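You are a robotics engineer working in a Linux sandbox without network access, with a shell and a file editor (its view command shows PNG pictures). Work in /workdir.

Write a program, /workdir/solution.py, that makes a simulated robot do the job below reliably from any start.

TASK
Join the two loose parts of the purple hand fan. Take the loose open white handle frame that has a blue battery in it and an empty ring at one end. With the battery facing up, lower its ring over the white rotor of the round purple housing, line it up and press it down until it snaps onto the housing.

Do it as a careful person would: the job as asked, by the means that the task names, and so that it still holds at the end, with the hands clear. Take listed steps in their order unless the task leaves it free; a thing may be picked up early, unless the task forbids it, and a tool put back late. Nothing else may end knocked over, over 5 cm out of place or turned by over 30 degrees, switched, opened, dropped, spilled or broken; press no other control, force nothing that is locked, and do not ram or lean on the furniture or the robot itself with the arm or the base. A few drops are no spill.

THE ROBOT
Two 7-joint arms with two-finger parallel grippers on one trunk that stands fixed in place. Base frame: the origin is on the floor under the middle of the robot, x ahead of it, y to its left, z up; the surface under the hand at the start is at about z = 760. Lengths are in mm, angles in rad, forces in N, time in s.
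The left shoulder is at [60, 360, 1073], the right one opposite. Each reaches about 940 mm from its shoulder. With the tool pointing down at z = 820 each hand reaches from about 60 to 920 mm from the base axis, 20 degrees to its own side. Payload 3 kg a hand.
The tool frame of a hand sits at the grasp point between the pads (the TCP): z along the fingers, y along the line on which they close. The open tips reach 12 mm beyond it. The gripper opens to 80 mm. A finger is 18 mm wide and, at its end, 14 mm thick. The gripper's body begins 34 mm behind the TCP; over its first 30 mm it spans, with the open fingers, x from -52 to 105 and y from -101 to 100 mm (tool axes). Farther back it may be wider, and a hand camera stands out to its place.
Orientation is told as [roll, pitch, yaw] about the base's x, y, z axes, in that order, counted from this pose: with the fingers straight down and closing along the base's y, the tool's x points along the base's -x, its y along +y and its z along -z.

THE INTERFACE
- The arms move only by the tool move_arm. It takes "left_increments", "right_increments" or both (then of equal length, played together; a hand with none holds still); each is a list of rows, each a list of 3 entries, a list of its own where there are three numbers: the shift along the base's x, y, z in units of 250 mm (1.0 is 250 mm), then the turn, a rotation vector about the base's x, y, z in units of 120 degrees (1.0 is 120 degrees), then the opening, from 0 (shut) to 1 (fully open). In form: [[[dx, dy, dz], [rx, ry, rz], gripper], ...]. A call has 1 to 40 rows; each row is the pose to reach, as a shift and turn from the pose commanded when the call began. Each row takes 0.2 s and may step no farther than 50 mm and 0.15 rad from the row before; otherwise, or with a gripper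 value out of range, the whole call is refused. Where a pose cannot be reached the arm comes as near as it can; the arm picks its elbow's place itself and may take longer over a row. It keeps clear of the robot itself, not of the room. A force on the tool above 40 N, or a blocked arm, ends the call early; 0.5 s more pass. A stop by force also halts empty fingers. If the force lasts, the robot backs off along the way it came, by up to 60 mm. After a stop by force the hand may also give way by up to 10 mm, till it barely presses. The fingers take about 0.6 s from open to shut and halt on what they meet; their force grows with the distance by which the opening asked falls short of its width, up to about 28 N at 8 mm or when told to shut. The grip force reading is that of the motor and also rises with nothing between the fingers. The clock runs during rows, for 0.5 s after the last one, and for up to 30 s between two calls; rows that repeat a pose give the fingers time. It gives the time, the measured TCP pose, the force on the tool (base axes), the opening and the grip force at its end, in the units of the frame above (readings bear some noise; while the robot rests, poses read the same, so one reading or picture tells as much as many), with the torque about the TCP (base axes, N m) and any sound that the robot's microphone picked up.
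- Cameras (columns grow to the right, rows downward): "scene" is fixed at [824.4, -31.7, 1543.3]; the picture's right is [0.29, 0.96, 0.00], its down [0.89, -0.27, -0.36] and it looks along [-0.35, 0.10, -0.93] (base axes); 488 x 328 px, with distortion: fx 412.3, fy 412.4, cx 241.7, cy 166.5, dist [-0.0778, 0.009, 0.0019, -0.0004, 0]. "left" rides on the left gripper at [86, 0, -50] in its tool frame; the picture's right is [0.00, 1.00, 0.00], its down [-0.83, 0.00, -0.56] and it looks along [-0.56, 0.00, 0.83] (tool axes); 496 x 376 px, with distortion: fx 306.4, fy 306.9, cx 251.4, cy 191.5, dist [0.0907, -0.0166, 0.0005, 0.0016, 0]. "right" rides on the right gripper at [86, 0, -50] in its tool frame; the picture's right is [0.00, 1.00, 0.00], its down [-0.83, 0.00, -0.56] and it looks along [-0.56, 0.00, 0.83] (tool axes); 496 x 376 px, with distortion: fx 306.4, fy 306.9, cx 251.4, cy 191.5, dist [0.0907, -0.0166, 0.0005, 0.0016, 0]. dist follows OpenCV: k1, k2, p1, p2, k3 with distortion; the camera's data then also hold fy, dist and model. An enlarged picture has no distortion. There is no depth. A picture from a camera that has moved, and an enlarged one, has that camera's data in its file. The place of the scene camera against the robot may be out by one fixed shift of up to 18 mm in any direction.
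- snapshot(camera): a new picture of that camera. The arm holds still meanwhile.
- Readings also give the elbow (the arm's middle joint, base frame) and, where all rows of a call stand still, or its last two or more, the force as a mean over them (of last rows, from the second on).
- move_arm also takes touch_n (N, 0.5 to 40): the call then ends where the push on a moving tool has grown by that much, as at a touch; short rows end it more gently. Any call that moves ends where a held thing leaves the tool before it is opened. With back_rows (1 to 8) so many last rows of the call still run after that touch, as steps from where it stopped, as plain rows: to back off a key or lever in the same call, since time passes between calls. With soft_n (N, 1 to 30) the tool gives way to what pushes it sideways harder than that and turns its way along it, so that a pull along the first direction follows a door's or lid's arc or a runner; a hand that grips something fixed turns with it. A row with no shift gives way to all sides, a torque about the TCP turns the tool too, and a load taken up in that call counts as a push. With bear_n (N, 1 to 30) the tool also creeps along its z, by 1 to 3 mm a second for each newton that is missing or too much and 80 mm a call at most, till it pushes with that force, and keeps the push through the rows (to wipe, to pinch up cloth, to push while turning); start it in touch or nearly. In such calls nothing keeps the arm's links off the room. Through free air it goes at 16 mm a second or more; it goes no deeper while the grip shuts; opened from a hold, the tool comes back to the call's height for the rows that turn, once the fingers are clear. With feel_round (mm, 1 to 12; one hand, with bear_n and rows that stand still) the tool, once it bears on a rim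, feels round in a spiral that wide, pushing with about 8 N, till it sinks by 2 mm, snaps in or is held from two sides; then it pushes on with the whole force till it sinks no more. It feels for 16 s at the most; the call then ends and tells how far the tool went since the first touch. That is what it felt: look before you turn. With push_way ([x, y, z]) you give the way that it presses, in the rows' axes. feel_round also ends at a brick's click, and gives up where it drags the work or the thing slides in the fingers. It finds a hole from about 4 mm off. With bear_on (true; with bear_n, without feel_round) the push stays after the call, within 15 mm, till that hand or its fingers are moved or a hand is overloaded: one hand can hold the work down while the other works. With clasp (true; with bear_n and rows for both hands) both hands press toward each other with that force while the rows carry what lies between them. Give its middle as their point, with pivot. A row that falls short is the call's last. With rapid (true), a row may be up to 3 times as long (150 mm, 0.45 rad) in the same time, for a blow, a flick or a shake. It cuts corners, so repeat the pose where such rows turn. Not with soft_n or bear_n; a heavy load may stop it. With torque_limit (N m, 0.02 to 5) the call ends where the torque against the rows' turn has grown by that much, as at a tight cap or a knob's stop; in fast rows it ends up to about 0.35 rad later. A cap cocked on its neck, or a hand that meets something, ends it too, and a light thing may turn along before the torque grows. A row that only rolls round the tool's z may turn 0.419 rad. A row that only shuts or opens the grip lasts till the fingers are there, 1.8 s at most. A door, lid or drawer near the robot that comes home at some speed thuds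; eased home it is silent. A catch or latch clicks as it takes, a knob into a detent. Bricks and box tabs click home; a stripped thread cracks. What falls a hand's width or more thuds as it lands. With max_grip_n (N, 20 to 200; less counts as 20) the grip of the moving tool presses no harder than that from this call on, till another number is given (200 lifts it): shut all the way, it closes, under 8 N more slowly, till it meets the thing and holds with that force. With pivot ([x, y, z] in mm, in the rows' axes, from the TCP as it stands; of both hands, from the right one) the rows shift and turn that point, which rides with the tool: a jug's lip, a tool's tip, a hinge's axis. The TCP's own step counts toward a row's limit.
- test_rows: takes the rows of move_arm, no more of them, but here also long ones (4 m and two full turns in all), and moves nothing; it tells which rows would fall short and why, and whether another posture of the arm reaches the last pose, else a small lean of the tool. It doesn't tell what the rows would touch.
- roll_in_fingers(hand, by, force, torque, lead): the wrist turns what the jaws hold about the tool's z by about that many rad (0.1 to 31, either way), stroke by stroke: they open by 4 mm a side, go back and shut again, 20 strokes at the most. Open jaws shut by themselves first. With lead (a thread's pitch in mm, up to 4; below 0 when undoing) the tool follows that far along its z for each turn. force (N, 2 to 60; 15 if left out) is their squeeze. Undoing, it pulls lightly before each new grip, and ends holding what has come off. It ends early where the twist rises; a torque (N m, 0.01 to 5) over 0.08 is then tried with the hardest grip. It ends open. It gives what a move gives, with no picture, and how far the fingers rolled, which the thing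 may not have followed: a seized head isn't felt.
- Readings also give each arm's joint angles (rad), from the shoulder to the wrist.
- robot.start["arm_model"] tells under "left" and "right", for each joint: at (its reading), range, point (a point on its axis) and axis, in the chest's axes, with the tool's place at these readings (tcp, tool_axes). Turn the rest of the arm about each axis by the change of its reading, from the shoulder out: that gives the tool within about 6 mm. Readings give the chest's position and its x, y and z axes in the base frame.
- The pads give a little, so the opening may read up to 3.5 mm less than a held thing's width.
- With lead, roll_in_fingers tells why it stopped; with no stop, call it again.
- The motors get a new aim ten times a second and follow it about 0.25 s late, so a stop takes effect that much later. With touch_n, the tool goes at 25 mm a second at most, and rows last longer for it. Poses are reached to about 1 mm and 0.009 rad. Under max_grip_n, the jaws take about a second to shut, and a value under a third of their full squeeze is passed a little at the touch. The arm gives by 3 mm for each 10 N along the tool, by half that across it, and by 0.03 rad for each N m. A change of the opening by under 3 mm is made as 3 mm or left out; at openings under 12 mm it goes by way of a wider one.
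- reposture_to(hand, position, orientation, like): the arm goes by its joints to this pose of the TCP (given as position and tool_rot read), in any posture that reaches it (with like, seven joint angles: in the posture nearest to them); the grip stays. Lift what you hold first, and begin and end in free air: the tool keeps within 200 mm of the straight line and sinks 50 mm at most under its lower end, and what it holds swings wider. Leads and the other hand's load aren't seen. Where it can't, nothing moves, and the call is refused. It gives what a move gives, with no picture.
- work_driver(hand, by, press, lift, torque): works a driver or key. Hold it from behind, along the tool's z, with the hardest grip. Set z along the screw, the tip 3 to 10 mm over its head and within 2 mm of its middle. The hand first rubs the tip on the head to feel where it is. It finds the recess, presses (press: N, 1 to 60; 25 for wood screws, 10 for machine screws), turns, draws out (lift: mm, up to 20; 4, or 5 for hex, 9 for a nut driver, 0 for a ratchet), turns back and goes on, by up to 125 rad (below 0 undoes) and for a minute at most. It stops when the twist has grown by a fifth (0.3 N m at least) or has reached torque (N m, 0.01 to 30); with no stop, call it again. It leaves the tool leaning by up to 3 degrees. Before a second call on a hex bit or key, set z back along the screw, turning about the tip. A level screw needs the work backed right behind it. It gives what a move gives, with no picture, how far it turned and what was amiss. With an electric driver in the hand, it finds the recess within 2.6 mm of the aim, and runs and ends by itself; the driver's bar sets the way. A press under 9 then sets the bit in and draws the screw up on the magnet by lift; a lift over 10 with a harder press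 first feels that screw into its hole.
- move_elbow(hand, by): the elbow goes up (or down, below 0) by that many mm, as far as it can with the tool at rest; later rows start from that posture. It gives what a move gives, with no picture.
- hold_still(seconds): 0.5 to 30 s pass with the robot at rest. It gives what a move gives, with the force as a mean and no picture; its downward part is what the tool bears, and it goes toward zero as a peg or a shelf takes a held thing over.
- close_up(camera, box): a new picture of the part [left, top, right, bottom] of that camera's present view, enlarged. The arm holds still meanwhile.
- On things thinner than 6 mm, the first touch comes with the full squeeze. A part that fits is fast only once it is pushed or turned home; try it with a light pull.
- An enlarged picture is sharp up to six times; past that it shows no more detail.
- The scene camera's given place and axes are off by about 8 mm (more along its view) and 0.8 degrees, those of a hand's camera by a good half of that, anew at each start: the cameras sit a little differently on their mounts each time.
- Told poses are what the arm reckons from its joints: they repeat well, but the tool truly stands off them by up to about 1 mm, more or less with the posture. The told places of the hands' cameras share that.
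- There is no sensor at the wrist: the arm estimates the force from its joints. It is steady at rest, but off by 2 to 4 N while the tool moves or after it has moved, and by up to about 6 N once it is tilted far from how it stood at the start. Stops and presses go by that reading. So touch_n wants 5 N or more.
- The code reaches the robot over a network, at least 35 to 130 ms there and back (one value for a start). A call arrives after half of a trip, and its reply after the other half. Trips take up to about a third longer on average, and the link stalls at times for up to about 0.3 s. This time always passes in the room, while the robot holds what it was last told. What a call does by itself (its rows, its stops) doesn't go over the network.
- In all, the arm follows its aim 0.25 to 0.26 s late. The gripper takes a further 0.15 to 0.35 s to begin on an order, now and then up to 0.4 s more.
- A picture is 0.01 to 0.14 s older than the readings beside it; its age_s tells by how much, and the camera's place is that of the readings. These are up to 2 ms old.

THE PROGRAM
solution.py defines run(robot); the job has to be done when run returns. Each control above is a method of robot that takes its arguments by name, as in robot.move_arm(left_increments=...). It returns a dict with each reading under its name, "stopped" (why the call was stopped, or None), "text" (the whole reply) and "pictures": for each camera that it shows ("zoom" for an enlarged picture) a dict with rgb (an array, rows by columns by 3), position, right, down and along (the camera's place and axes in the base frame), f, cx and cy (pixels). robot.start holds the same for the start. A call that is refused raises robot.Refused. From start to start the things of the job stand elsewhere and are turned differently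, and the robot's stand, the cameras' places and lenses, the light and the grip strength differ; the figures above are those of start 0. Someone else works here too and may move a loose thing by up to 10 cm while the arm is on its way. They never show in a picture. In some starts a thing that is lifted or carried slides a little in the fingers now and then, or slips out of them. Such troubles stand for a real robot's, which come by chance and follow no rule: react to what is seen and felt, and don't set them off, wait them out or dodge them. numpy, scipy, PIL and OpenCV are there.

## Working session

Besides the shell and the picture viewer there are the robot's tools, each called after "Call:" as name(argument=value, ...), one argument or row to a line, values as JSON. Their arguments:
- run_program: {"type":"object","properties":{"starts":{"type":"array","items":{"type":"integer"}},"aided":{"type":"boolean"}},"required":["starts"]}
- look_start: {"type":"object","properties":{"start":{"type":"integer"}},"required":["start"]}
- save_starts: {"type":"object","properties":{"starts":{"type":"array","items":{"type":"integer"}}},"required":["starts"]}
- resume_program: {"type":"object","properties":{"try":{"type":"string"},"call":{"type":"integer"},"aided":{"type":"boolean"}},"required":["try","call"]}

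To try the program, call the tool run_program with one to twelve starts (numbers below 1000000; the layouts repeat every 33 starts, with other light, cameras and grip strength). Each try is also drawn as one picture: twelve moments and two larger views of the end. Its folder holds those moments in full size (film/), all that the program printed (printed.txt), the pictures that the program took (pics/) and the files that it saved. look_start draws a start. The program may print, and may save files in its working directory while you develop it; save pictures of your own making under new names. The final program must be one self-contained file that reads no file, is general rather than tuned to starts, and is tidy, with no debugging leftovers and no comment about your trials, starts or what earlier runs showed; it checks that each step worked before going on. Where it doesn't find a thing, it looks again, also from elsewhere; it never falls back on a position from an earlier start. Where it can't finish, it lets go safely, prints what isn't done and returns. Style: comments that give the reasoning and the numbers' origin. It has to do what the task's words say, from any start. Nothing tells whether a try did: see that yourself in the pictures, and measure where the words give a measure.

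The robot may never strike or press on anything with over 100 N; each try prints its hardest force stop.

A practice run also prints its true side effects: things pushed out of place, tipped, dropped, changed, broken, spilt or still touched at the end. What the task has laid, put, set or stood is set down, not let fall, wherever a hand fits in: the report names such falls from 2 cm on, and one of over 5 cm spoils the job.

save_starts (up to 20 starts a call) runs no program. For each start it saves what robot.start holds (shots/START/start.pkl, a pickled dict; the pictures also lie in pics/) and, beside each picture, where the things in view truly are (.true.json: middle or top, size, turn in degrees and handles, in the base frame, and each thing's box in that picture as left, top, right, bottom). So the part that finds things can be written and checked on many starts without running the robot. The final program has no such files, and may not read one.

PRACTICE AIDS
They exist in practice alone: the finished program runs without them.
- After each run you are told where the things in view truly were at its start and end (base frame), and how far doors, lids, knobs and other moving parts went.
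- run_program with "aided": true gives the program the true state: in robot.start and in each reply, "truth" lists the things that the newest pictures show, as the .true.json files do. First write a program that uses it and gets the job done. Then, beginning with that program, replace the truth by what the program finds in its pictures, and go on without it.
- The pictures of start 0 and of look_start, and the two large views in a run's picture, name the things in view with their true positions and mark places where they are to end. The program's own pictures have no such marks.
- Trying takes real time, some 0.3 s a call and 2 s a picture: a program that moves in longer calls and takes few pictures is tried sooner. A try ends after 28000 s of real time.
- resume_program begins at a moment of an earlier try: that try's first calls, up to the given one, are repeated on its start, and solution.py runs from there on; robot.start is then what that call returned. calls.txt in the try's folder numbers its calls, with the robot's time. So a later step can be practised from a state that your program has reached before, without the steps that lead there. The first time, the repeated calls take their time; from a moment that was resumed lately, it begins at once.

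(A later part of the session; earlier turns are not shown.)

View /workdir/runs/078_start245/film.png

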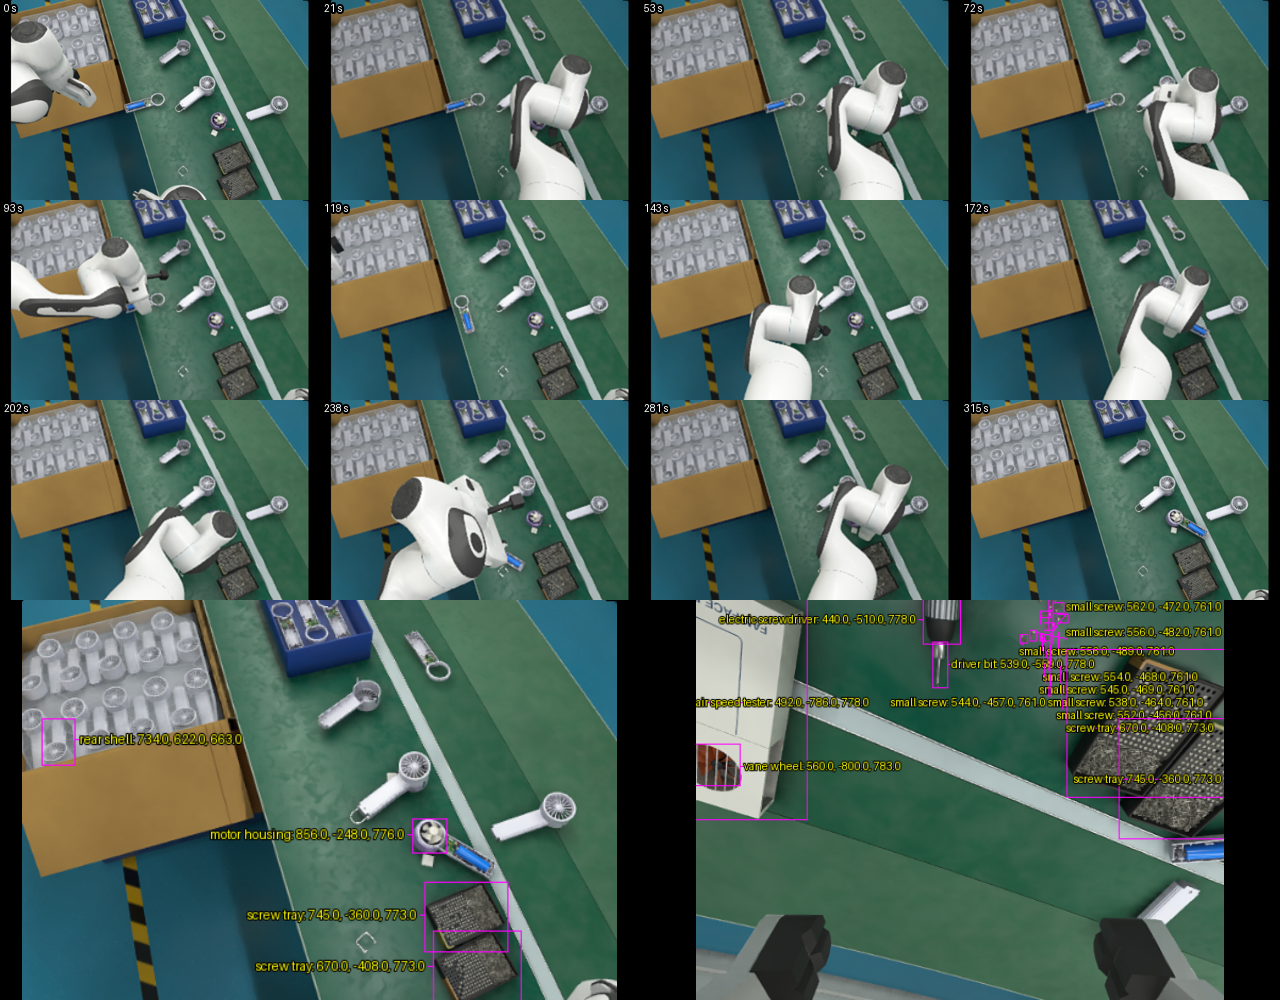

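View /workdir/dev/end_078.png

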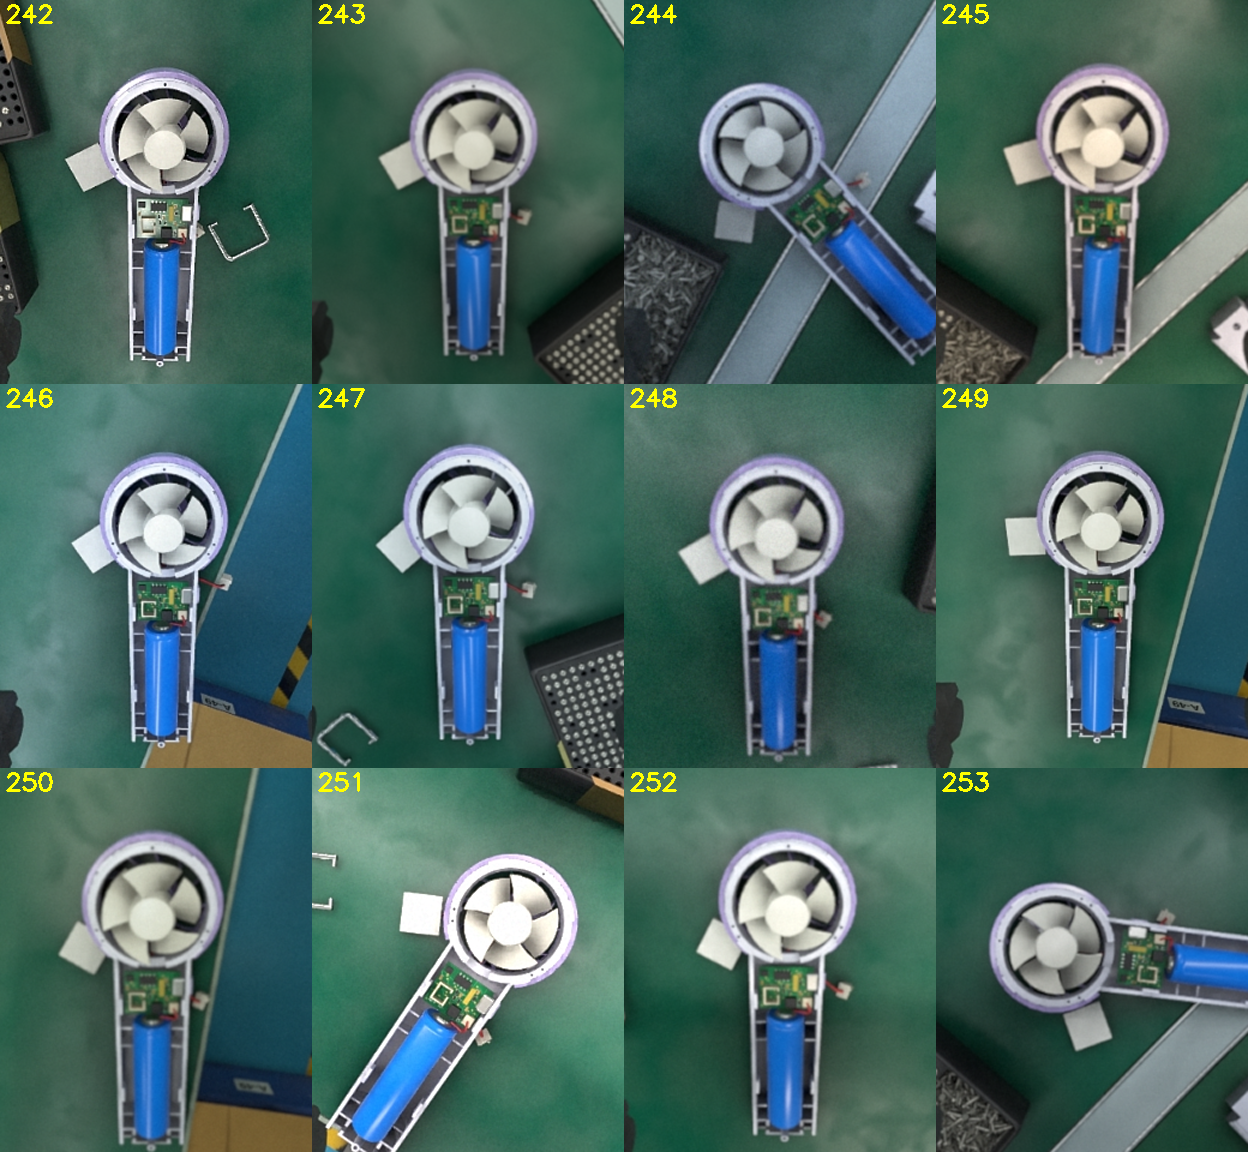

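```bash
cd /workdir && ls runs/078_start245/pics | grep png | tr '\n' ' '; echo; sed -n 60,105p runs/078_start245/calls.txt | tr '\n' ';'; echo; echo; ls runs/078_start252/pics | grep png | tr '\n' ' '; echo; sed -n 55,140p runs/078_start252/calls.txt | tr '\n' ';'
```

```text
000_left.png 000_right.png 000_scene.png 004_right.png 006_right.png 008_right.png 011_zoom.png 015_zoom.png 018_right.png 020_right.png 022_right.png 025_right.png 027_right.png 029_right.png 032_right.png 042_zoom.png 045_zoom.png 052_left.png 055_left.png 073_right.png 084_right.png 090_right.png 095_right.png 103_right.png 105_right.png 107_right.png 110_right.png 115_right.png 117_right.png 126_right.png 129_right.png 131_right.png 133_right.png 135_right.png 137_right.png 139_right.png 142_zoom.png 145_zoom.png 149_right.png 151_right.png 153_right.png 155_right.png 157_right.png 159_right.png 165_right.png 172_right.png 175_right.png 181_right.png 184_right.png 189_right.png 195_right.png 
60 135.6 s move_arm;61 137.6 s move_arm;62 142.9 s move_arm;63 147.5 s move_arm;64 152.0 s move_arm;65 152.1 s snapshot;66 153.3 s move_arm;67 155.1 s move_arm;68 156.1 s move_arm;69 157.0 s move_arm;70 158.8 s move_arm;71 158.8 s snapshot;72 160.6 s move_arm;73 162.4 s move_arm;74 164.2 s move_arm;75 164.2 s snapshot;76 166.1 s move_arm;77 167.5 s move_arm;78 171.8 s move_arm;79 173.4 s move_arm;80 174.8 s move_arm;81 176.8 s move_arm;82 176.9 s snapshot;83 178.0 s move_arm;84 178.1 s snapshot;85 179.4 s move_arm;86 179.4 s snapshot;87 181.3 s move_arm;88 181.4 s snapshot;89 186.0 s move_arm;90 188.9 s move_arm;91 190.9 s move_arm;92 191.0 s snapshot;93 192.5 s move_arm;94 192.6 s snapshot;95 195.4 s move_arm;96 201.6 s move_arm;97 202.9 s move_arm;98 205.9 s move_arm;99 207.9 s move_arm;100 209.6 s move_arm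;101 212.1 s move_arm;102 212.1 s snapshot;103 213.3 s move_arm;104 213.4 s snapshot;105 214.5 s move_arm;

000_left.png 000_right.png 000_scene.png 004_right.png 006_right.png 008_right.png 011_zoom.png 015_zoom.png 019_left.png 022_left.png 024_left.png 030_right.png 032_right.png 034_right.png 041_left.png 044_left.png 062_right.png 073_right.png 075_right.png 077_right.png 083_left.png 087_right.png 089_right.png 091_right.png 093_zoom.png 097_zoom.png 099_right.png 101_right.png 103_right.png 106_right.png 108_right.png 110_right.png 114_right.png 121_right.png 127_right.png 132_right.png 135_right.png 145_right.png 147_right.png 149_right.png 151_right.png 156_right.png 158_right.png 166_right.png 168_right.png 170_right.png 175_left.png 178_right.png 180_right.png 182_right.png 185_zoom.png 188_zoom.png 190_right.png 192_right.png 194_right.png 197_right.png 199_right.png 201_right.png 203_right.png 210_right.png 216_right.png 220_right.png 227_right.png 
55 130.5 s move_arm;56 130.6 s snapshot;57 131.9 s move_arm;58 132.0 s snapshot;59 133.2 s move_arm;60 133.3 s snapshot;61 138.1 s move_arm;62 141.3 s move_arm;63 145.4 s move_arm;64 145.5 s snapshot;65 152.7 s move_arm;66 156.3 s move_arm;67 156.3 s snapshot;68 157.6 s move_arm;69 157.6 s snapshot;70 159.0 s move_arm;71 159.1 s snapshot;72 161.4 s move_arm;73 161.5 s close_up;74 166.4 s move_arm;75 169.0 s move_arm;76 169.1 s close_up;77 171.9 s move_arm;78 172.0 s snapshot;79 173.3 s move_arm;80 173.4 s snapshot;81 174.7 s move_arm;82 174.8 s snapshot;83 180.8 s move_arm;84 180.9 s snapshot;85 182.2 s move_arm;86 182.3 s snapshot;87 183.5 s move_arm;88 183.6 s snapshot;89 191.6 s move_arm;90 193.1 s move_elbow;91 193.2 s snapshot;92 194.8 s move_arm;93 195.8 s move_arm;94 197.6 s move_arm;95 199.5 s move_arm;96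 203.8 s move_arm;97 203.9 s snapshot;98 205.2 s move_arm;99 206.9 s move_arm;100 208.1 s move_arm;101 209.1 s move_arm;102 210.9 s move_arm;103 211.0 s snapshot;104 213.0 s move_arm;105 214.8 s move_arm;106 216.6 s move_arm;107 216.7 s snapshot;108 221.6 s move_arm;109 225.4 s move_arm;110 225.5 s snapshot;111 231.6 s move_arm;112 235.2 s move_arm;113 236.7 s move_arm;114 240.3 s move_arm;115 241.8 s move_arm;116 243.2 s move_arm;117 245.3 s move_arm;118 245.4 s snapshot;119 246.8 s move_arm;120 246.9 s snapshot;121 248.2 s move_arm;122 248.3 s snapshot;123 250.1 s move_arm;124 250.2 s snapshot;125 254.7 s move_arm;126 257.6 s move_arm;127 259.6 s move_arm;128 259.7 s snapshot;129 261.3 s move_arm;130 261.4 s snapshot;131 264.2 s move_arm;132 269.6 s move_arm;133 272.6 s move_arm;134 274.6 s move_arm;135 276.4 s move_arm;136 278.8 s move_arm;137 278.9 s snapshot;138 280.1 s move_arm;139 280.2 s snapshot;140 281.5 s move_arm;
```

```bash
cd /workdir && python - <<'E'
import cv2,numpy as np
rows=[]
for r,ps in (('078_start245',['084','090','095','110']),('078_start252',['121','127','132','135'])):
    t=[]
    for p in ps:
        im=cv2.imread(f'runs/{r}/pics/{p}_right.png'); cv2.putText(im,r[-3:]+' '+p,(5,22),0,0.7,(0,255,255),2); t.append(im)
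    rows+= [np.hstack(t[:2]),np.hstack(t[2:])]
cv2.imwrite('dev/m.png',np.vstack(rows))
E
```

```text
(no output)
```

View /workdir/dev/m.png

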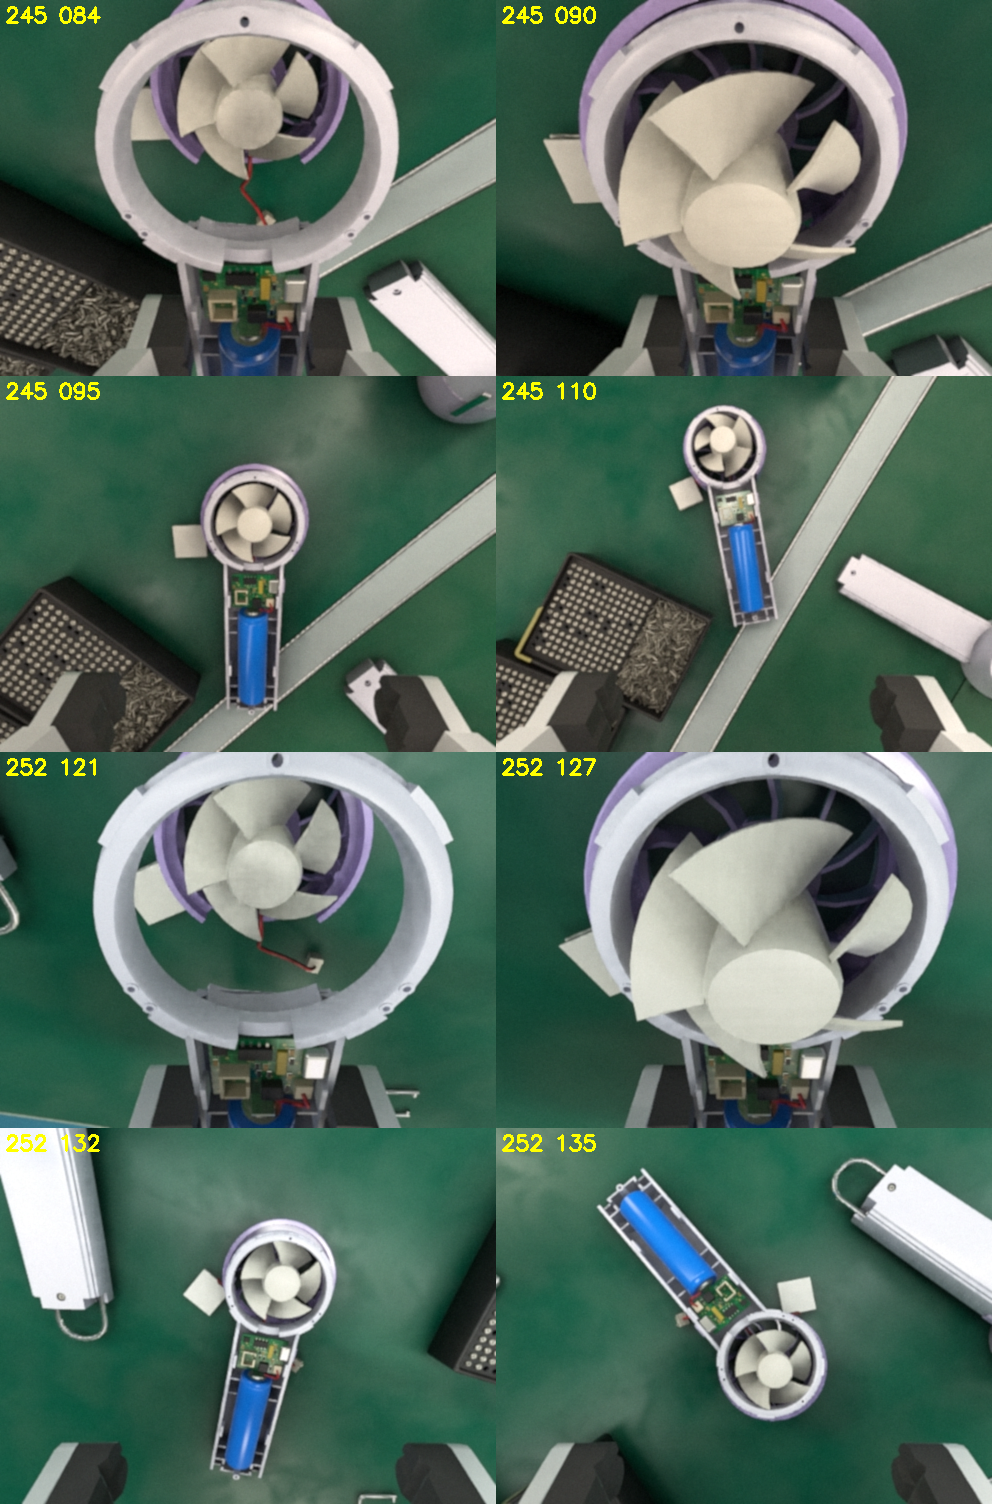

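Call:
run_program(
  starts=[254,255,256,257,258,259,260,261,262,263,170,171],
)

```text
start 254: the program ran to its end; ended at 66 s after 36 calls; force stops 0; side effects: none; picture: runs/079_start254/film.png
truly, at the start (base frame, mm): motor housing middle [705.0, -83.0, 773.0], turned 151.0 degrees; square hanging loop middle [593.0, -262.0, 761.0], turned 159.0 degrees; small screw middle [479.0, -450.0, 761.0], turned 16.0 degrees; small screw middle [486.0, -473.0, 761.0], turned 36.0 degrees; small screw middle [494.0, -477.0, 761.0], turned -109.0 degrees; small screw middle [490.0, -479.0, 761.0], turned -123.0 degrees; small screw middle [470.0, -480.0, 761.0], turned -159.0 degrees; small screw middle [495.0, -487.0, 761.0], turned 71.0 degrees; small screw middle [500.0, -487.0, 761.0], turned 28.0 degrees; small screw middle [482.0, -486.0, 761.0], turned -118.0 degrees; small screw middle [488.0, -488.0, 761.0], turned 50.0 degrees; screw tray middle [634.0, -443.0, 773.0], turned -129.0 degrees; small screw middle [502.0, -494.0, 761.0], turned 142.0 degrees; small screw middle [517.0, -492.0, 761.0], turned -94.0 degrees; small screw middle [491.0, -494.0, 761.0], turned -23.0 degrees; small screw middle [509.0, -493.0, 761.0], turned -67.0 degrees
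truly, at the end (base frame, mm): motor housing middle [704.0, -82.0, 776.0], turned 150.0 degrees; driver bit middle [504.0, -595.0, 778.0], turned to 0.0 degrees (shut 0.0, open 360.0); small screw middle [521.0, -524.0, 761.0], turned -149.0 degrees; small screw middle [521.0, -517.0, 761.0], turned 141.0 degrees; small screw middle [526.0, -507.0, 761.0], turned -124.0 degrees; screw tray middle [634.0, -443.0, 773.0], turned -129.0 degrees; electric screwdriver middle [405.0, -546.0, 778.0], turned -116.0 degrees; screw tray middle [709.0, -396.0, 773.0], turned -131.0 degrees; rear shell middle [698.0, 587.0, 663.0], turned 135.0 degrees; air speed tester middle [457.0, -821.0, 778.0], turned -135.0 degrees; rear shell middle [676.0, 635.0, 663.0], turned -45.0 degrees; square hanging loop middle [593.0, -262.0, 761.0], turned 159.0 degrees; rear shell middle [772.0, 516.0, 663.0], turned 135.0 degrees; rear shell middle [748.0, 563.0, 663.0], turned -45.0 degrees; rear shell middle [822.0, 493.0, 663.0], turned -44.0 degrees; long carton flap middle [664.0, 336.0, 648.0], turned to 215.6 degrees (shut 0.0, open 180.0)
truly, parts that move: fan rotor turns from 0 (shut) to 360 (open) degrees: 0 at the start, 0 to 0 on the way, -0 at the end; fan rotor turns from 0 (shut) to 360 (open) degrees: -0 at the start, -0 to -0 on the way, -0 at the end; fan button slides from 0 (shut) to 1 (open) mm: -0 at the start, -0 to -0 on the way, -0 at the end; fan rotor turns from 0 (shut) to 360 (open) degrees: 0.1 at the start, 0 to 0.1 on the way, 0 at the end; fan rotor turns from 0 (shut) to 360 (open) degrees: -1.1 at the start, -1.1 to -1.1 on the way, -1.1 at the end; fan rotor turns from 0 (shut) to 360 (open) degrees: -1.1 at the start, -1.1 to -1.1 on the way, -1.1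 at the end; long carton flap turns from 0 (shut) to 180 (open) degrees: 215.6 at the start, 215.6 to 215.6 on the way, 215.6 at the end; driver bit turns from 0 (shut) to 360 (open) degrees: 0 at the start, 0 to 0 on the way, 0 at the end
The frame is snapped onto the housing.

start 255: the program ran to its end; ended at 730 s after 512 calls; force stops 0; side effects: frame tipped; housing was pushed out of place; cooler was pushed out of place; plug was pushed out of place; motor lead was pushed out of place; cooler lead was pushed out of place; picture: runs/079_start255/film.png
truly, at the start (base frame, mm): motor housing middle [805.0, -283.0, 773.0], turned -124.0 degrees; small screw middle [541.0, -480.0, 761.0], turned -159.0 degrees; driver lever middle [484.0, -550.0, 802.0], turned to -0.0 degrees (shut 0.0, open 7.0); small screw middle [539.0, -494.0, 761.0], turned 36.0 degrees; small screw middle [553.0, -498.0, 761.0], turned 115.0 degrees; small screw middle [562.0, -498.0, 761.0], turned 150.0 degrees; small screw middle [550.0, -507.0, 761.0], turned -162.0 degrees; small screw middle [559.0, -507.0, 761.0], turned 126.0 degrees; electric screwdriver middle [475.0, -546.0, 778.0], turned -116.0 degrees; square hanging loop middle [664.0, -262.0, 761.0], turned 159.0 degrees; screw tray middle [705.0, -443.0, 773.0], turned -129.0 degrees; driver bit middle [574.0, -595.0, 778.0], turned to 0.0 degrees (shut 0.0, open 360.0); motor plug middle [745.0, -271.0, 763.0], turned -136.0 degrees; screw tray middle [780.0, -396.0, 773.0], turned -131.0 degrees; motor lead middle [767.0, -266.0, 775.0]; fan rotor middle [805.0, -283.0, 793.0], turned to 0.0 degrees (shut 0.0, open 360.0)
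truly, at the end (base frame, mm): motor housing middle [778.0, -165.0, 784.0], turned -111.0 degrees; driver lever middle [484.0, -550.0, 802.0], turned to -0.0 degrees (shut 0.0, open 7.0); driver bit middle [574.0, -595.0, 778.0], turned to 0.0 degrees (shut 0.0, open 360.0); small screw middle [567.0, -507.0, 761.0], turned -166.0 degrees; small screw middle [581.0, -504.0, 761.0], turned 81.0 degrees; small screw middle [559.0, -507.0, 761.0], turned 126.0 degrees; small screw middle [574.0, -499.0, 761.0], turned -6.0 degrees; small screw middle [561.0, -501.0, 761.0], turned -26.0 degrees; small screw middle [550.0, -507.0, 761.0], turned -162.0 degrees; electric screwdriver middle [475.0, -546.0, 778.0], turned -116.0 degrees; small screw middle [562.0, -498.0, 761.0], turned 150.0 degrees; small screw middle [579.0, -493.0, 761.0], turned -67.0 degrees; small screw middle [573.0, -494.0, 761.0], turned 142.0 degrees; small screw middle [562.0, -494.0, 761.0], turned -23.0 degrees; small screw middle [587.0, -492.0, 761.0], turned -94.0 degrees; small screw middle [553.0, -498.0, 761.0], turned 115.0 degrees
truly, parts that move: driver lever turns from 0 (shut) to 7 (open) degrees: -0 at the start, -0 to -0 on the way, -0 at the end; driver bit turns from 0 (shut) to 360 (open) degrees: 0 at the start, 0 to 0 on the way, 0 at the end; fan rotor turns from 0 (shut) to 360 (open) degrees: 0 at the start, -87.7 to 1.6 on the way, -0 at the end; fan rotor turns from 0 (shut) to 360 (open) degrees: 0 at the start, -0.3 to 0 on the way, -0.3 at the end; fan rotor turns from 0 (shut) to 360 (open) degrees: -0 at the start, -0 to -0 on the way, -0 at the end; fan button slides from 0 (shut) to 1 (open) mm: -0 at the start, -0 to -0 on the way, -0 at the end; long carton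 flap turns from 0 (shut) to 180 (open) degrees: 215.6 at the start, 215.6 to 215.6 on the way, 215.6 at the end; outer carton flap turns from 0 (shut) to 180 (open) degrees: 213.6 at the start, 213.6 to 213.6 on the way, 213.6 at the end
Trouble: the right arm was stopped: stopped in row 7 (right hand): the held thing left the tool; the commanded pose is now the measured one.
Trouble: the ring did not snap in.
Trouble: the right arm was stopped: stopped in row 4 (right hand): the held thing left the tool; the commanded pose is now the measured one.
Trouble: the purple housing was not found.
Trouble: the purple housing was not found.
Trouble: the purple housing was not found.
Trouble: the purple housing was not found.
Not done: the frame is not snapped onto the housing.

start 256: the program ran to its end; ended at 126 s after 63 calls; force stops 0; side effects: none; picture: runs/079_start256/film.png
truly, at the start (base frame, mm): motor housing middle [844.0, -304.0, 773.0], turned -38.0 degrees; battery cell middle [733.0, 3.0, 772.0], turned -135.0 degrees; handle frame middle [757.0, -22.0, 771.0], turned -135.0 degrees; fan button middle [755.0, -44.0, 768.0], slid to -0.0 (shut 0.0, open 1.0); square hanging loop middle [593.0, -262.0, 761.0], turned 159.0 degrees; driver lever middle [413.0, -550.0, 802.0], turned to -0.0 degrees (shut 0.0, open 7.0); electric screwdriver middle [405.0, -546.0, 778.0], turned -116.0 degrees; screw tray middle [634.0, -443.0, 773.0], turned -129.0 degrees; driver bit middle [504.0, -595.0, 778.0], turned to 0.0 degrees (shut 0.0, open 360.0); screw tray middle [709.0, -396.0, 773.0], turned -131.0 degrees; round hanging loop middle [800.0, -147.0, 769.0], turned -115.0 degrees; long carton flap middle [664.0, 336.0,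 648.0], turned to 215.6 degrees (shut 0.0, open 180.0); cooling plate middle [799.0, -298.0, 762.0], turned -104.0 degrees
truly, at the end (base frame, mm): motor housing middle [834.0, -289.0, 776.0], turned -12.0 degrees; driver bit middle [504.0, -595.0, 778.0], turned to 0.0 degrees (shut 0.0, open 360.0); small screw middle [521.0, -524.0, 761.0], turned -149.0 degrees; small screw middle [521.0, -517.0, 761.0], turned 141.0 degrees; small screw middle [526.0, -507.0, 761.0], turned -124.0 degrees; screw tray middle [634.0, -443.0, 773.0], turned -129.0 degrees; electric screwdriver middle [405.0, -546.0, 778.0], turned -116.0 degrees; screw tray middle [709.0, -396.0, 773.0], turned -131.0 degrees; air speed tester middle [457.0, -821.0, 778.0], turned -135.0 degrees; rear shell middle [698.0, 587.0, 663.0], turned 135.0 degrees; rear shell middle [676.0, 635.0, 663.0], turned -45.0 degrees; battery cell middle [815.0, -374.0, 777.0], turned -12.0 degrees; square hanging loop middle [593.0, -262.0, 761.0], turned 159.0 degrees; rear shell middle [772.0, 516.0, 663.0], turned 135.0 degrees; rear shell middle [748.0, 563.0, 663.0], turned -45.0 degrees; handle frame middle [823.0, -340.0, 781.0], turned -12.0 degrees
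truly, parts that move: fan button slides from 0 (shut) to 1 (open) mm: -0 at the start, -0 to -0 on the way, -0 at the end; driver lever turns from 0 (shut) to 7 (open) degrees: -0 at the start, -0 to -0 on the way, -0 at the end; driver bit turns from 0 (shut) to 360 (open) degrees: 0 at the start, 0 to 0 on the way, 0 at the end; long carton flap turns from 0 (shut) to 180 (open) degrees: 215.6 at the start, 215.6 to 215.6 on the way, 215.6 at the end; fan rotor turns from 0 (shut) to 360 (open) degrees: 0 at the start, 0 to 0 on the way, 0 at the end; fan rotor turns from 0 (shut) to 360 (open) degrees: -0 at the start, -0 to -0 on the way, -0 at the end; fan rotor turns from 0 (shut) to 360 (open) degrees: -0 at the start, -0 to 0.5 on the way, 0.5 at the end; fan rotor turns from 0 (shut) to 360 (open) degrees: 0 at the start, 0 to 0.2 on the way, 0.2 at the end
The frame is snapped onto the housing.

start 257: the program ran to its end; ended at 187 s after 83 calls; force stops 0; side effects: none; picture: runs/079_start257/film.png
truly, at the start (base frame, mm): motor housing middle [851.0, -253.0, 773.0], turned 82.0 degrees; small screw middle [514.0, -414.0, 761.0], turned 16.0 degrees; small screw middle [521.0, -438.0, 761.0], turned 36.0 degrees; small screw middle [529.0, -442.0, 761.0], turned -109.0 degrees; small screw middle [525.0, -444.0, 761.0], turned -123.0 degrees; small screw middle [505.0, -445.0, 761.0], turned -159.0 degrees; small screw middle [530.0, -451.0, 761.0], turned 71.0 degrees; small screw middle [536.0, -452.0, 761.0], turned 28.0 degrees; small screw middle [523.0, -453.0, 761.0], turned 50.0 degrees; small screw middle [518.0, -451.0, 761.0], turned -118.0 degrees; small screw middle [552.0, -456.0, 761.0], turned -94.0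 degrees; small screw middle [537.0, -458.0, 761.0], turned 142.0 degrees; small screw middle [544.0, -457.0, 761.0], turned -67.0 degrees; small screw middle [527.0, -458.0, 761.0], turned -23.0 degrees; small screw middle [527.0, -463.0, 761.0], turned 150.0 degrees; small screw middle [504.0, -459.0, 761.0], turned 36.0 degrees
truly, at the end (base frame, mm): motor housing middle [847.0, -257.0, 776.0], turned 102.0 degrees; driver bit middle [539.0, -559.0, 778.0], turned to 0.0 degrees (shut 0.0, open 360.0); driver lever middle [448.0, -515.0, 802.0], turned to -0.0 degrees (shut 0.0, open 7.0); small screw middle [556.0, -489.0, 761.0], turned -149.0 degrees; small screw middle [556.0, -482.0, 761.0], turned 141.0 degrees; small screw middle [561.0, -472.0, 761.0], turned -124.0 degrees; small screw middle [554.0, -468.0, 761.0], turned 91.0 degrees; small screw middle [545.0, -469.0, 761.0], turned 81.0 degrees; small screw middle [532.0, -471.0, 761.0], turned -166.0 degrees; small screw middle [538.0, -464.0, 761.0], turned -6.0 degrees; small screw middle [552.0, -456.0, 761.0], turned -94.0 degrees; small screw middle [544.0, -457.0, 761.0], turned -67.0 degrees; small screw middle [537.0, -458.0, 761.0], turned 142.0 degrees; small screw middle [536.0, -452.0, 761.0], turned 28.0 degrees; electric screwdriver middle [440.0, -510.0, 778.0], turned -116.0 degrees; screw tray middle [670.0, -408.0, 773.0], turned -129.0 degrees
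truly, parts that move: fan rotor turns from 0 (shut) to 360 (open) degrees: 0 at the start, 0 to 0 on the way, 0 at the end; fan rotor turns from 0 (shut) to 360 (open) degrees: -0 at the start, -0 to -0 on the way, -0 at the end; long carton flap turns from 0 (shut) to 180 (open) degrees: 215.6 at the start, 215.6 to 215.6 on the way, 215.6 at the end; fan button slides from 0 (shut) to 1 (open) mm: -0 at the start, -0 to -0 on the way, -0 at the end; fan rotor turns from 0 (shut) to 360 (open) degrees: 0 at the start, -0.2 to 0.1 on the way, 0.1 at the end; driver bit turns from 0 (shut) to 360 (open) degrees: 0 at the start, 0 to 0 on the way, 0 at the end; driver lever turns from 0 (shut) to 7 (open) degrees: -0 at the start, -0 to -0 on the way, -0 at the end; fan rotor turns from 0 (shut) to 360 (open) degrees: -0.2 at the start, -0.2 to -0.2 on the way, -0.2 at the end
The frame is snapped onto the housing.

start 258: the program ran to its end; ended at 115 s after 53 calls; force stops 0; side effects: none; picture: runs/079_start258/film.png
truly, at the start (base frame, mm): motor housing middle [716.0, -221.0, 773.0], turned -128.0 degrees; direction slide middle [428.0, -452.0, 799.0], slid to 0.0 (shut 0.0, open 6.0); motor plug middle [657.0, -206.0, 763.0], turned -140.0 degrees; driver lever middle [484.0, -479.0, 802.0], turned to -0.0 degrees (shut 0.0, open 7.0); motor lead middle [680.0, -202.0, 775.0]; square hanging loop middle [664.0, -191.0, 761.0], turned 159.0 degrees; fan rotor middle [716.0, -221.0, 793.0], turned to 0.0 degrees (shut 0.0, open 360.0); electric screwdriver middle [475.0, -475.0, 778.0], turned -116.0 degrees; cooling plate middle [722.0, -176.0, 762.0], turned 166.0 degrees; screw tray middle [705.0, -373.0, 773.0], turned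 -129.0 degrees; driver bit middle [574.0, -524.0, 778.0], turned to 0.0 degrees (shut 0.0, open 360.0); battery cell middle [803.0, 74.0, 772.0], turned -135.0 degrees; screw tray middle [780.0, -325.0, 773.0], turned -131.0 degrees; handle frame middle [828.0, 49.0, 771.0], turned -135.0 degrees; rear shell middle [334.0, -580.0, 793.0], turned -131.0 degrees
truly, at the end (base frame, mm): motor housing middle [716.0, -220.0, 776.0], turned -128.0 degrees; driver bit middle [574.0, -524.0, 778.0], turned to 0.0 degrees (shut 0.0, open 360.0); driver lever middle [484.0, -479.0, 802.0], turned to -0.0 degrees (shut 0.0, open 7.0); electric screwdriver middle [475.0, -475.0, 778.0], turned -116.0 degrees; small screw middle [591.0, -453.0, 761.0], turned -149.0 degrees; small screw middle [591.0, -447.0, 761.0], turned 141.0 degrees; small screw middle [567.0, -436.0, 761.0], turned -166.0 degrees; small screw middle [597.0, -437.0, 761.0], turned -124.0 degrees; small screw middle [559.0, -437.0, 761.0], turned 126.0 degrees; small screw middle [550.0, -436.0, 761.0], turned -162.0 degrees; small screw middle [581.0, -433.0, 761.0], turned 81.0 degrees; small screw middle [590.0, -432.0, 761.0], turned 91.0 degrees; small screw middle [561.0, -430.0, 761.0], turned -26.0 degrees; small screw middle [574.0, -428.0, 761.0], turned -6.0 degrees; small screw middle [563.0, -427.0, 761.0], turned 150.0 degrees; small screw middle [553.0, -427.0, 761.0], turned 115.0 degrees
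truly, parts that move: direction slide slides from 0 (shut) to 6 (open) mm: 0 at the start, 0 to 0 on the way, 0 at the end; driver lever turns from 0 (shut) to 7 (open) degrees: -0 at the start, -0 to -0 on the way, -0 at the end; fan rotor turns from 0 (shut) to 360 (open) degrees: 0 at the start, -0.1 to 0 on the way, -0.1 at the end; driver bit turns from 0 (shut) to 360 (open) degrees: 0 at the start, 0 to 0 on the way, 0 at the end; long carton flap turns from 0 (shut) to 180 (open) degrees: 215.6 at the start, 215.6 to 215.6 on the way, 215.6 at the end; fan rotor turns from 0 (shut) to 360 (open) degrees: 0 at the start, 0 to 0 on the way, 0 at the end; fan button slides from 0 (shut) to 1 (open) mm: -0 at the start, -0 to -0 on the way, -0 at the end; fan rotor turns from 0 (shut) to 360 (open) degrees: -0 at the start, -0 to -0 on the way, -0 at the end
The frame is snapped onto the housing.

start 259: the program ran to its end; ended at 143 s after 63 calls; force stops 0; side effects: none; picture: runs/079_start259/film.png
truly, at the start (base frame, mm): motor housing middle [714.0, -181.0, 773.0], turned 145.0 degrees; square hanging loop middle [664.0, -262.0, 761.0], turned 159.0 degrees; fan rotor middle [714.0, -181.0, 793.0], turned to 0.0 degrees (shut 0.0, open 360.0); small screw middle [550.0, -450.0, 761.0], turned 16.0 degrees; motor lead middle [731.0, -144.0, 775.0]; small screw middle [557.0, -473.0, 761.0], turned 36.0 degrees; motor plug middle [726.0, -121.0, 763.0], turned 133.0 degrees; small screw middle [565.0, -477.0, 761.0], turned -109.0 degrees; cooling plate middle [760.0, -184.0, 762.0], turned 79.0 degrees; screw tray middle [705.0, -443.0, 773.0], turned -129.0 degrees; battery cell middle [803.0, 3.0, 772.0], turned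 -135.0 degrees; driver lever middle [484.0, -550.0, 802.0], turned to -0.0 degrees (shut 0.0, open 7.0); electric screwdriver middle [475.0, -546.0, 778.0], turned -116.0 degrees; handle frame middle [828.0, -22.0, 771.0], turned -135.0 degrees; screw tray middle [780.0, -396.0, 773.0], turned -131.0 degrees; driver bit middle [574.0, -595.0, 778.0], turned to 0.0 degrees (shut 0.0, open 360.0)
truly, at the end (base frame, mm): motor housing middle [715.0, -180.0, 776.0], turned 145.0 degrees; driver lever middle [484.0, -550.0, 802.0], turned to -0.0 degrees (shut 0.0, open 7.0); driver bit middle [574.0, -595.0, 778.0], turned to 0.0 degrees (shut 0.0, open 360.0); small screw middle [591.0, -524.0, 761.0], turned -149.0 degrees; small screw middle [567.0, -507.0, 761.0], turned -166.0 degrees; small screw middle [559.0, -507.0, 761.0], turned 126.0 degrees; small screw middle [581.0, -504.0, 761.0], turned 81.0 degrees; electric screwdriver middle [475.0, -546.0, 778.0], turned -116.0 degrees; small screw middle [574.0, -499.0, 761.0], turned -6.0 degrees; small screw middle [561.0, -501.0, 761.0], turned -26.0 degrees; small screw middle [550.0, -507.0, 761.0], turned -162.0 degrees; small screw middle [563.0, -498.0, 761.0], turned 150.0 degrees; small screw middle [579.0, -493.0, 761.0], turned -67.0 degrees; small screw middle [573.0, -494.0, 761.0], turned 142.0 degrees; small screw middle [562.0, -494.0, 761.0], turned -23.0 degrees; small screw middle [553.0, -497.0, 761.0], turned 115.0 degrees
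truly, parts that move: fan rotor turns from 0 (shut) to 360 (open) degrees: 0 at the start, -0.2 to 0 on the way, -0 at the end; driver lever turns from 0 (shut) to 7 (open) degrees: -0 at the start, -0 to -0 on the way, -0 at the end; driver bit turns from 0 (shut) to 360 (open) degrees: 0 at the start, 0 to 0 on the way, 0 at the end; fan rotor turns from 0 (shut) to 360 (open) degrees: 0 at the start, 0 to 0 on the way, 0 at the end; fan rotor turns from 0 (shut) to 360 (open) degrees: -0 at the start, -0 to -0 on the way, -0 at the end; fan button slides from 0 (shut) to 1 (open) mm: -0 at the start, -0 to -0 on the way, -0 at the end; fan rotor turns from 0 (shut) to 360 (open) degrees: -0 at the start, -0 to -0 on the way, -0 at the end; long carton flap turns from 0 (shut) to 180 (open) degrees: 215.6 at the start, 215.6 to 215.6 on the way, 215.6 at the end
The frame is snapped onto the housing.

start 260: the program ran to its end; ended at 142 s after 71 calls; force stops 0; side effects: none; picture: runs/079_start260/film.png
truly, at the start (base frame, mm): motor housing middle [644.0, -134.0, 773.0], turned 166.0 degrees; square hanging loop middle [593.0, -262.0, 761.0], turned 159.0 degrees; fan rotor middle [644.0, -134.0, 793.0], turned to 0.0 degrees (shut 0.0, open 360.0); screw tray middle [634.0, -443.0, 773.0], turned -129.0 degrees; small screw middle [479.0, -450.0, 761.0], turned 16.0 degrees; motor plug middle [633.0, -74.0, 763.0], turned 154.0 degrees; screw tray middle [709.0, -396.0, 773.0], turned -131.0 degrees; motor lead middle [646.0, -93.0, 775.0]; small screw middle [486.0, -473.0, 761.0], turned 36.0 degrees; small screw middle [494.0, -477.0, 761.0], turned -109.0 degrees; battery cell middle [733.0, 3.0, 772.0], turned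 -135.0 degrees; small screw middle [490.0, -479.0, 761.0], turned -123.0 degrees; small screw middle [500.0, -487.0, 761.0], turned 28.0 degrees; small screw middle [495.0, -487.0, 761.0], turned 71.0 degrees; small screw middle [517.0, -492.0, 761.0], turned -94.0 degrees; small screw middle [488.0, -488.0, 761.0], turned 50.0 degrees
truly, at the end (base frame, mm): motor housing middle [643.0, -126.0, 776.0], turned 148.0 degrees; driver bit middle [504.0, -595.0, 778.0], turned to 0.0 degrees (shut 0.0, open 360.0); small screw middle [521.0, -524.0, 761.0], turned -149.0 degrees; small screw middle [521.0, -517.0, 761.0], turned 141.0 degrees; small screw middle [526.0, -507.0, 761.0], turned -124.0 degrees; small screw middle [519.0, -503.0, 761.0], turned 91.0 degrees; screw tray middle [634.0, -443.0, 773.0], turned -129.0 degrees; electric screwdriver middle [405.0, -546.0, 778.0], turned -116.0 degrees; screw tray middle [709.0, -396.0, 773.0], turned -131.0 degrees; air speed tester middle [457.0, -821.0, 778.0], turned -135.0 degrees; square hanging loop middle [593.0, -262.0, 761.0], turned 159.0 degrees; rear shell middle [822.0, 493.0, 663.0], turned -44.0 degrees; long carton flap middle [664.0, 336.0, 648.0], turned to 215.6 degrees (shut 0.0, open 180.0)
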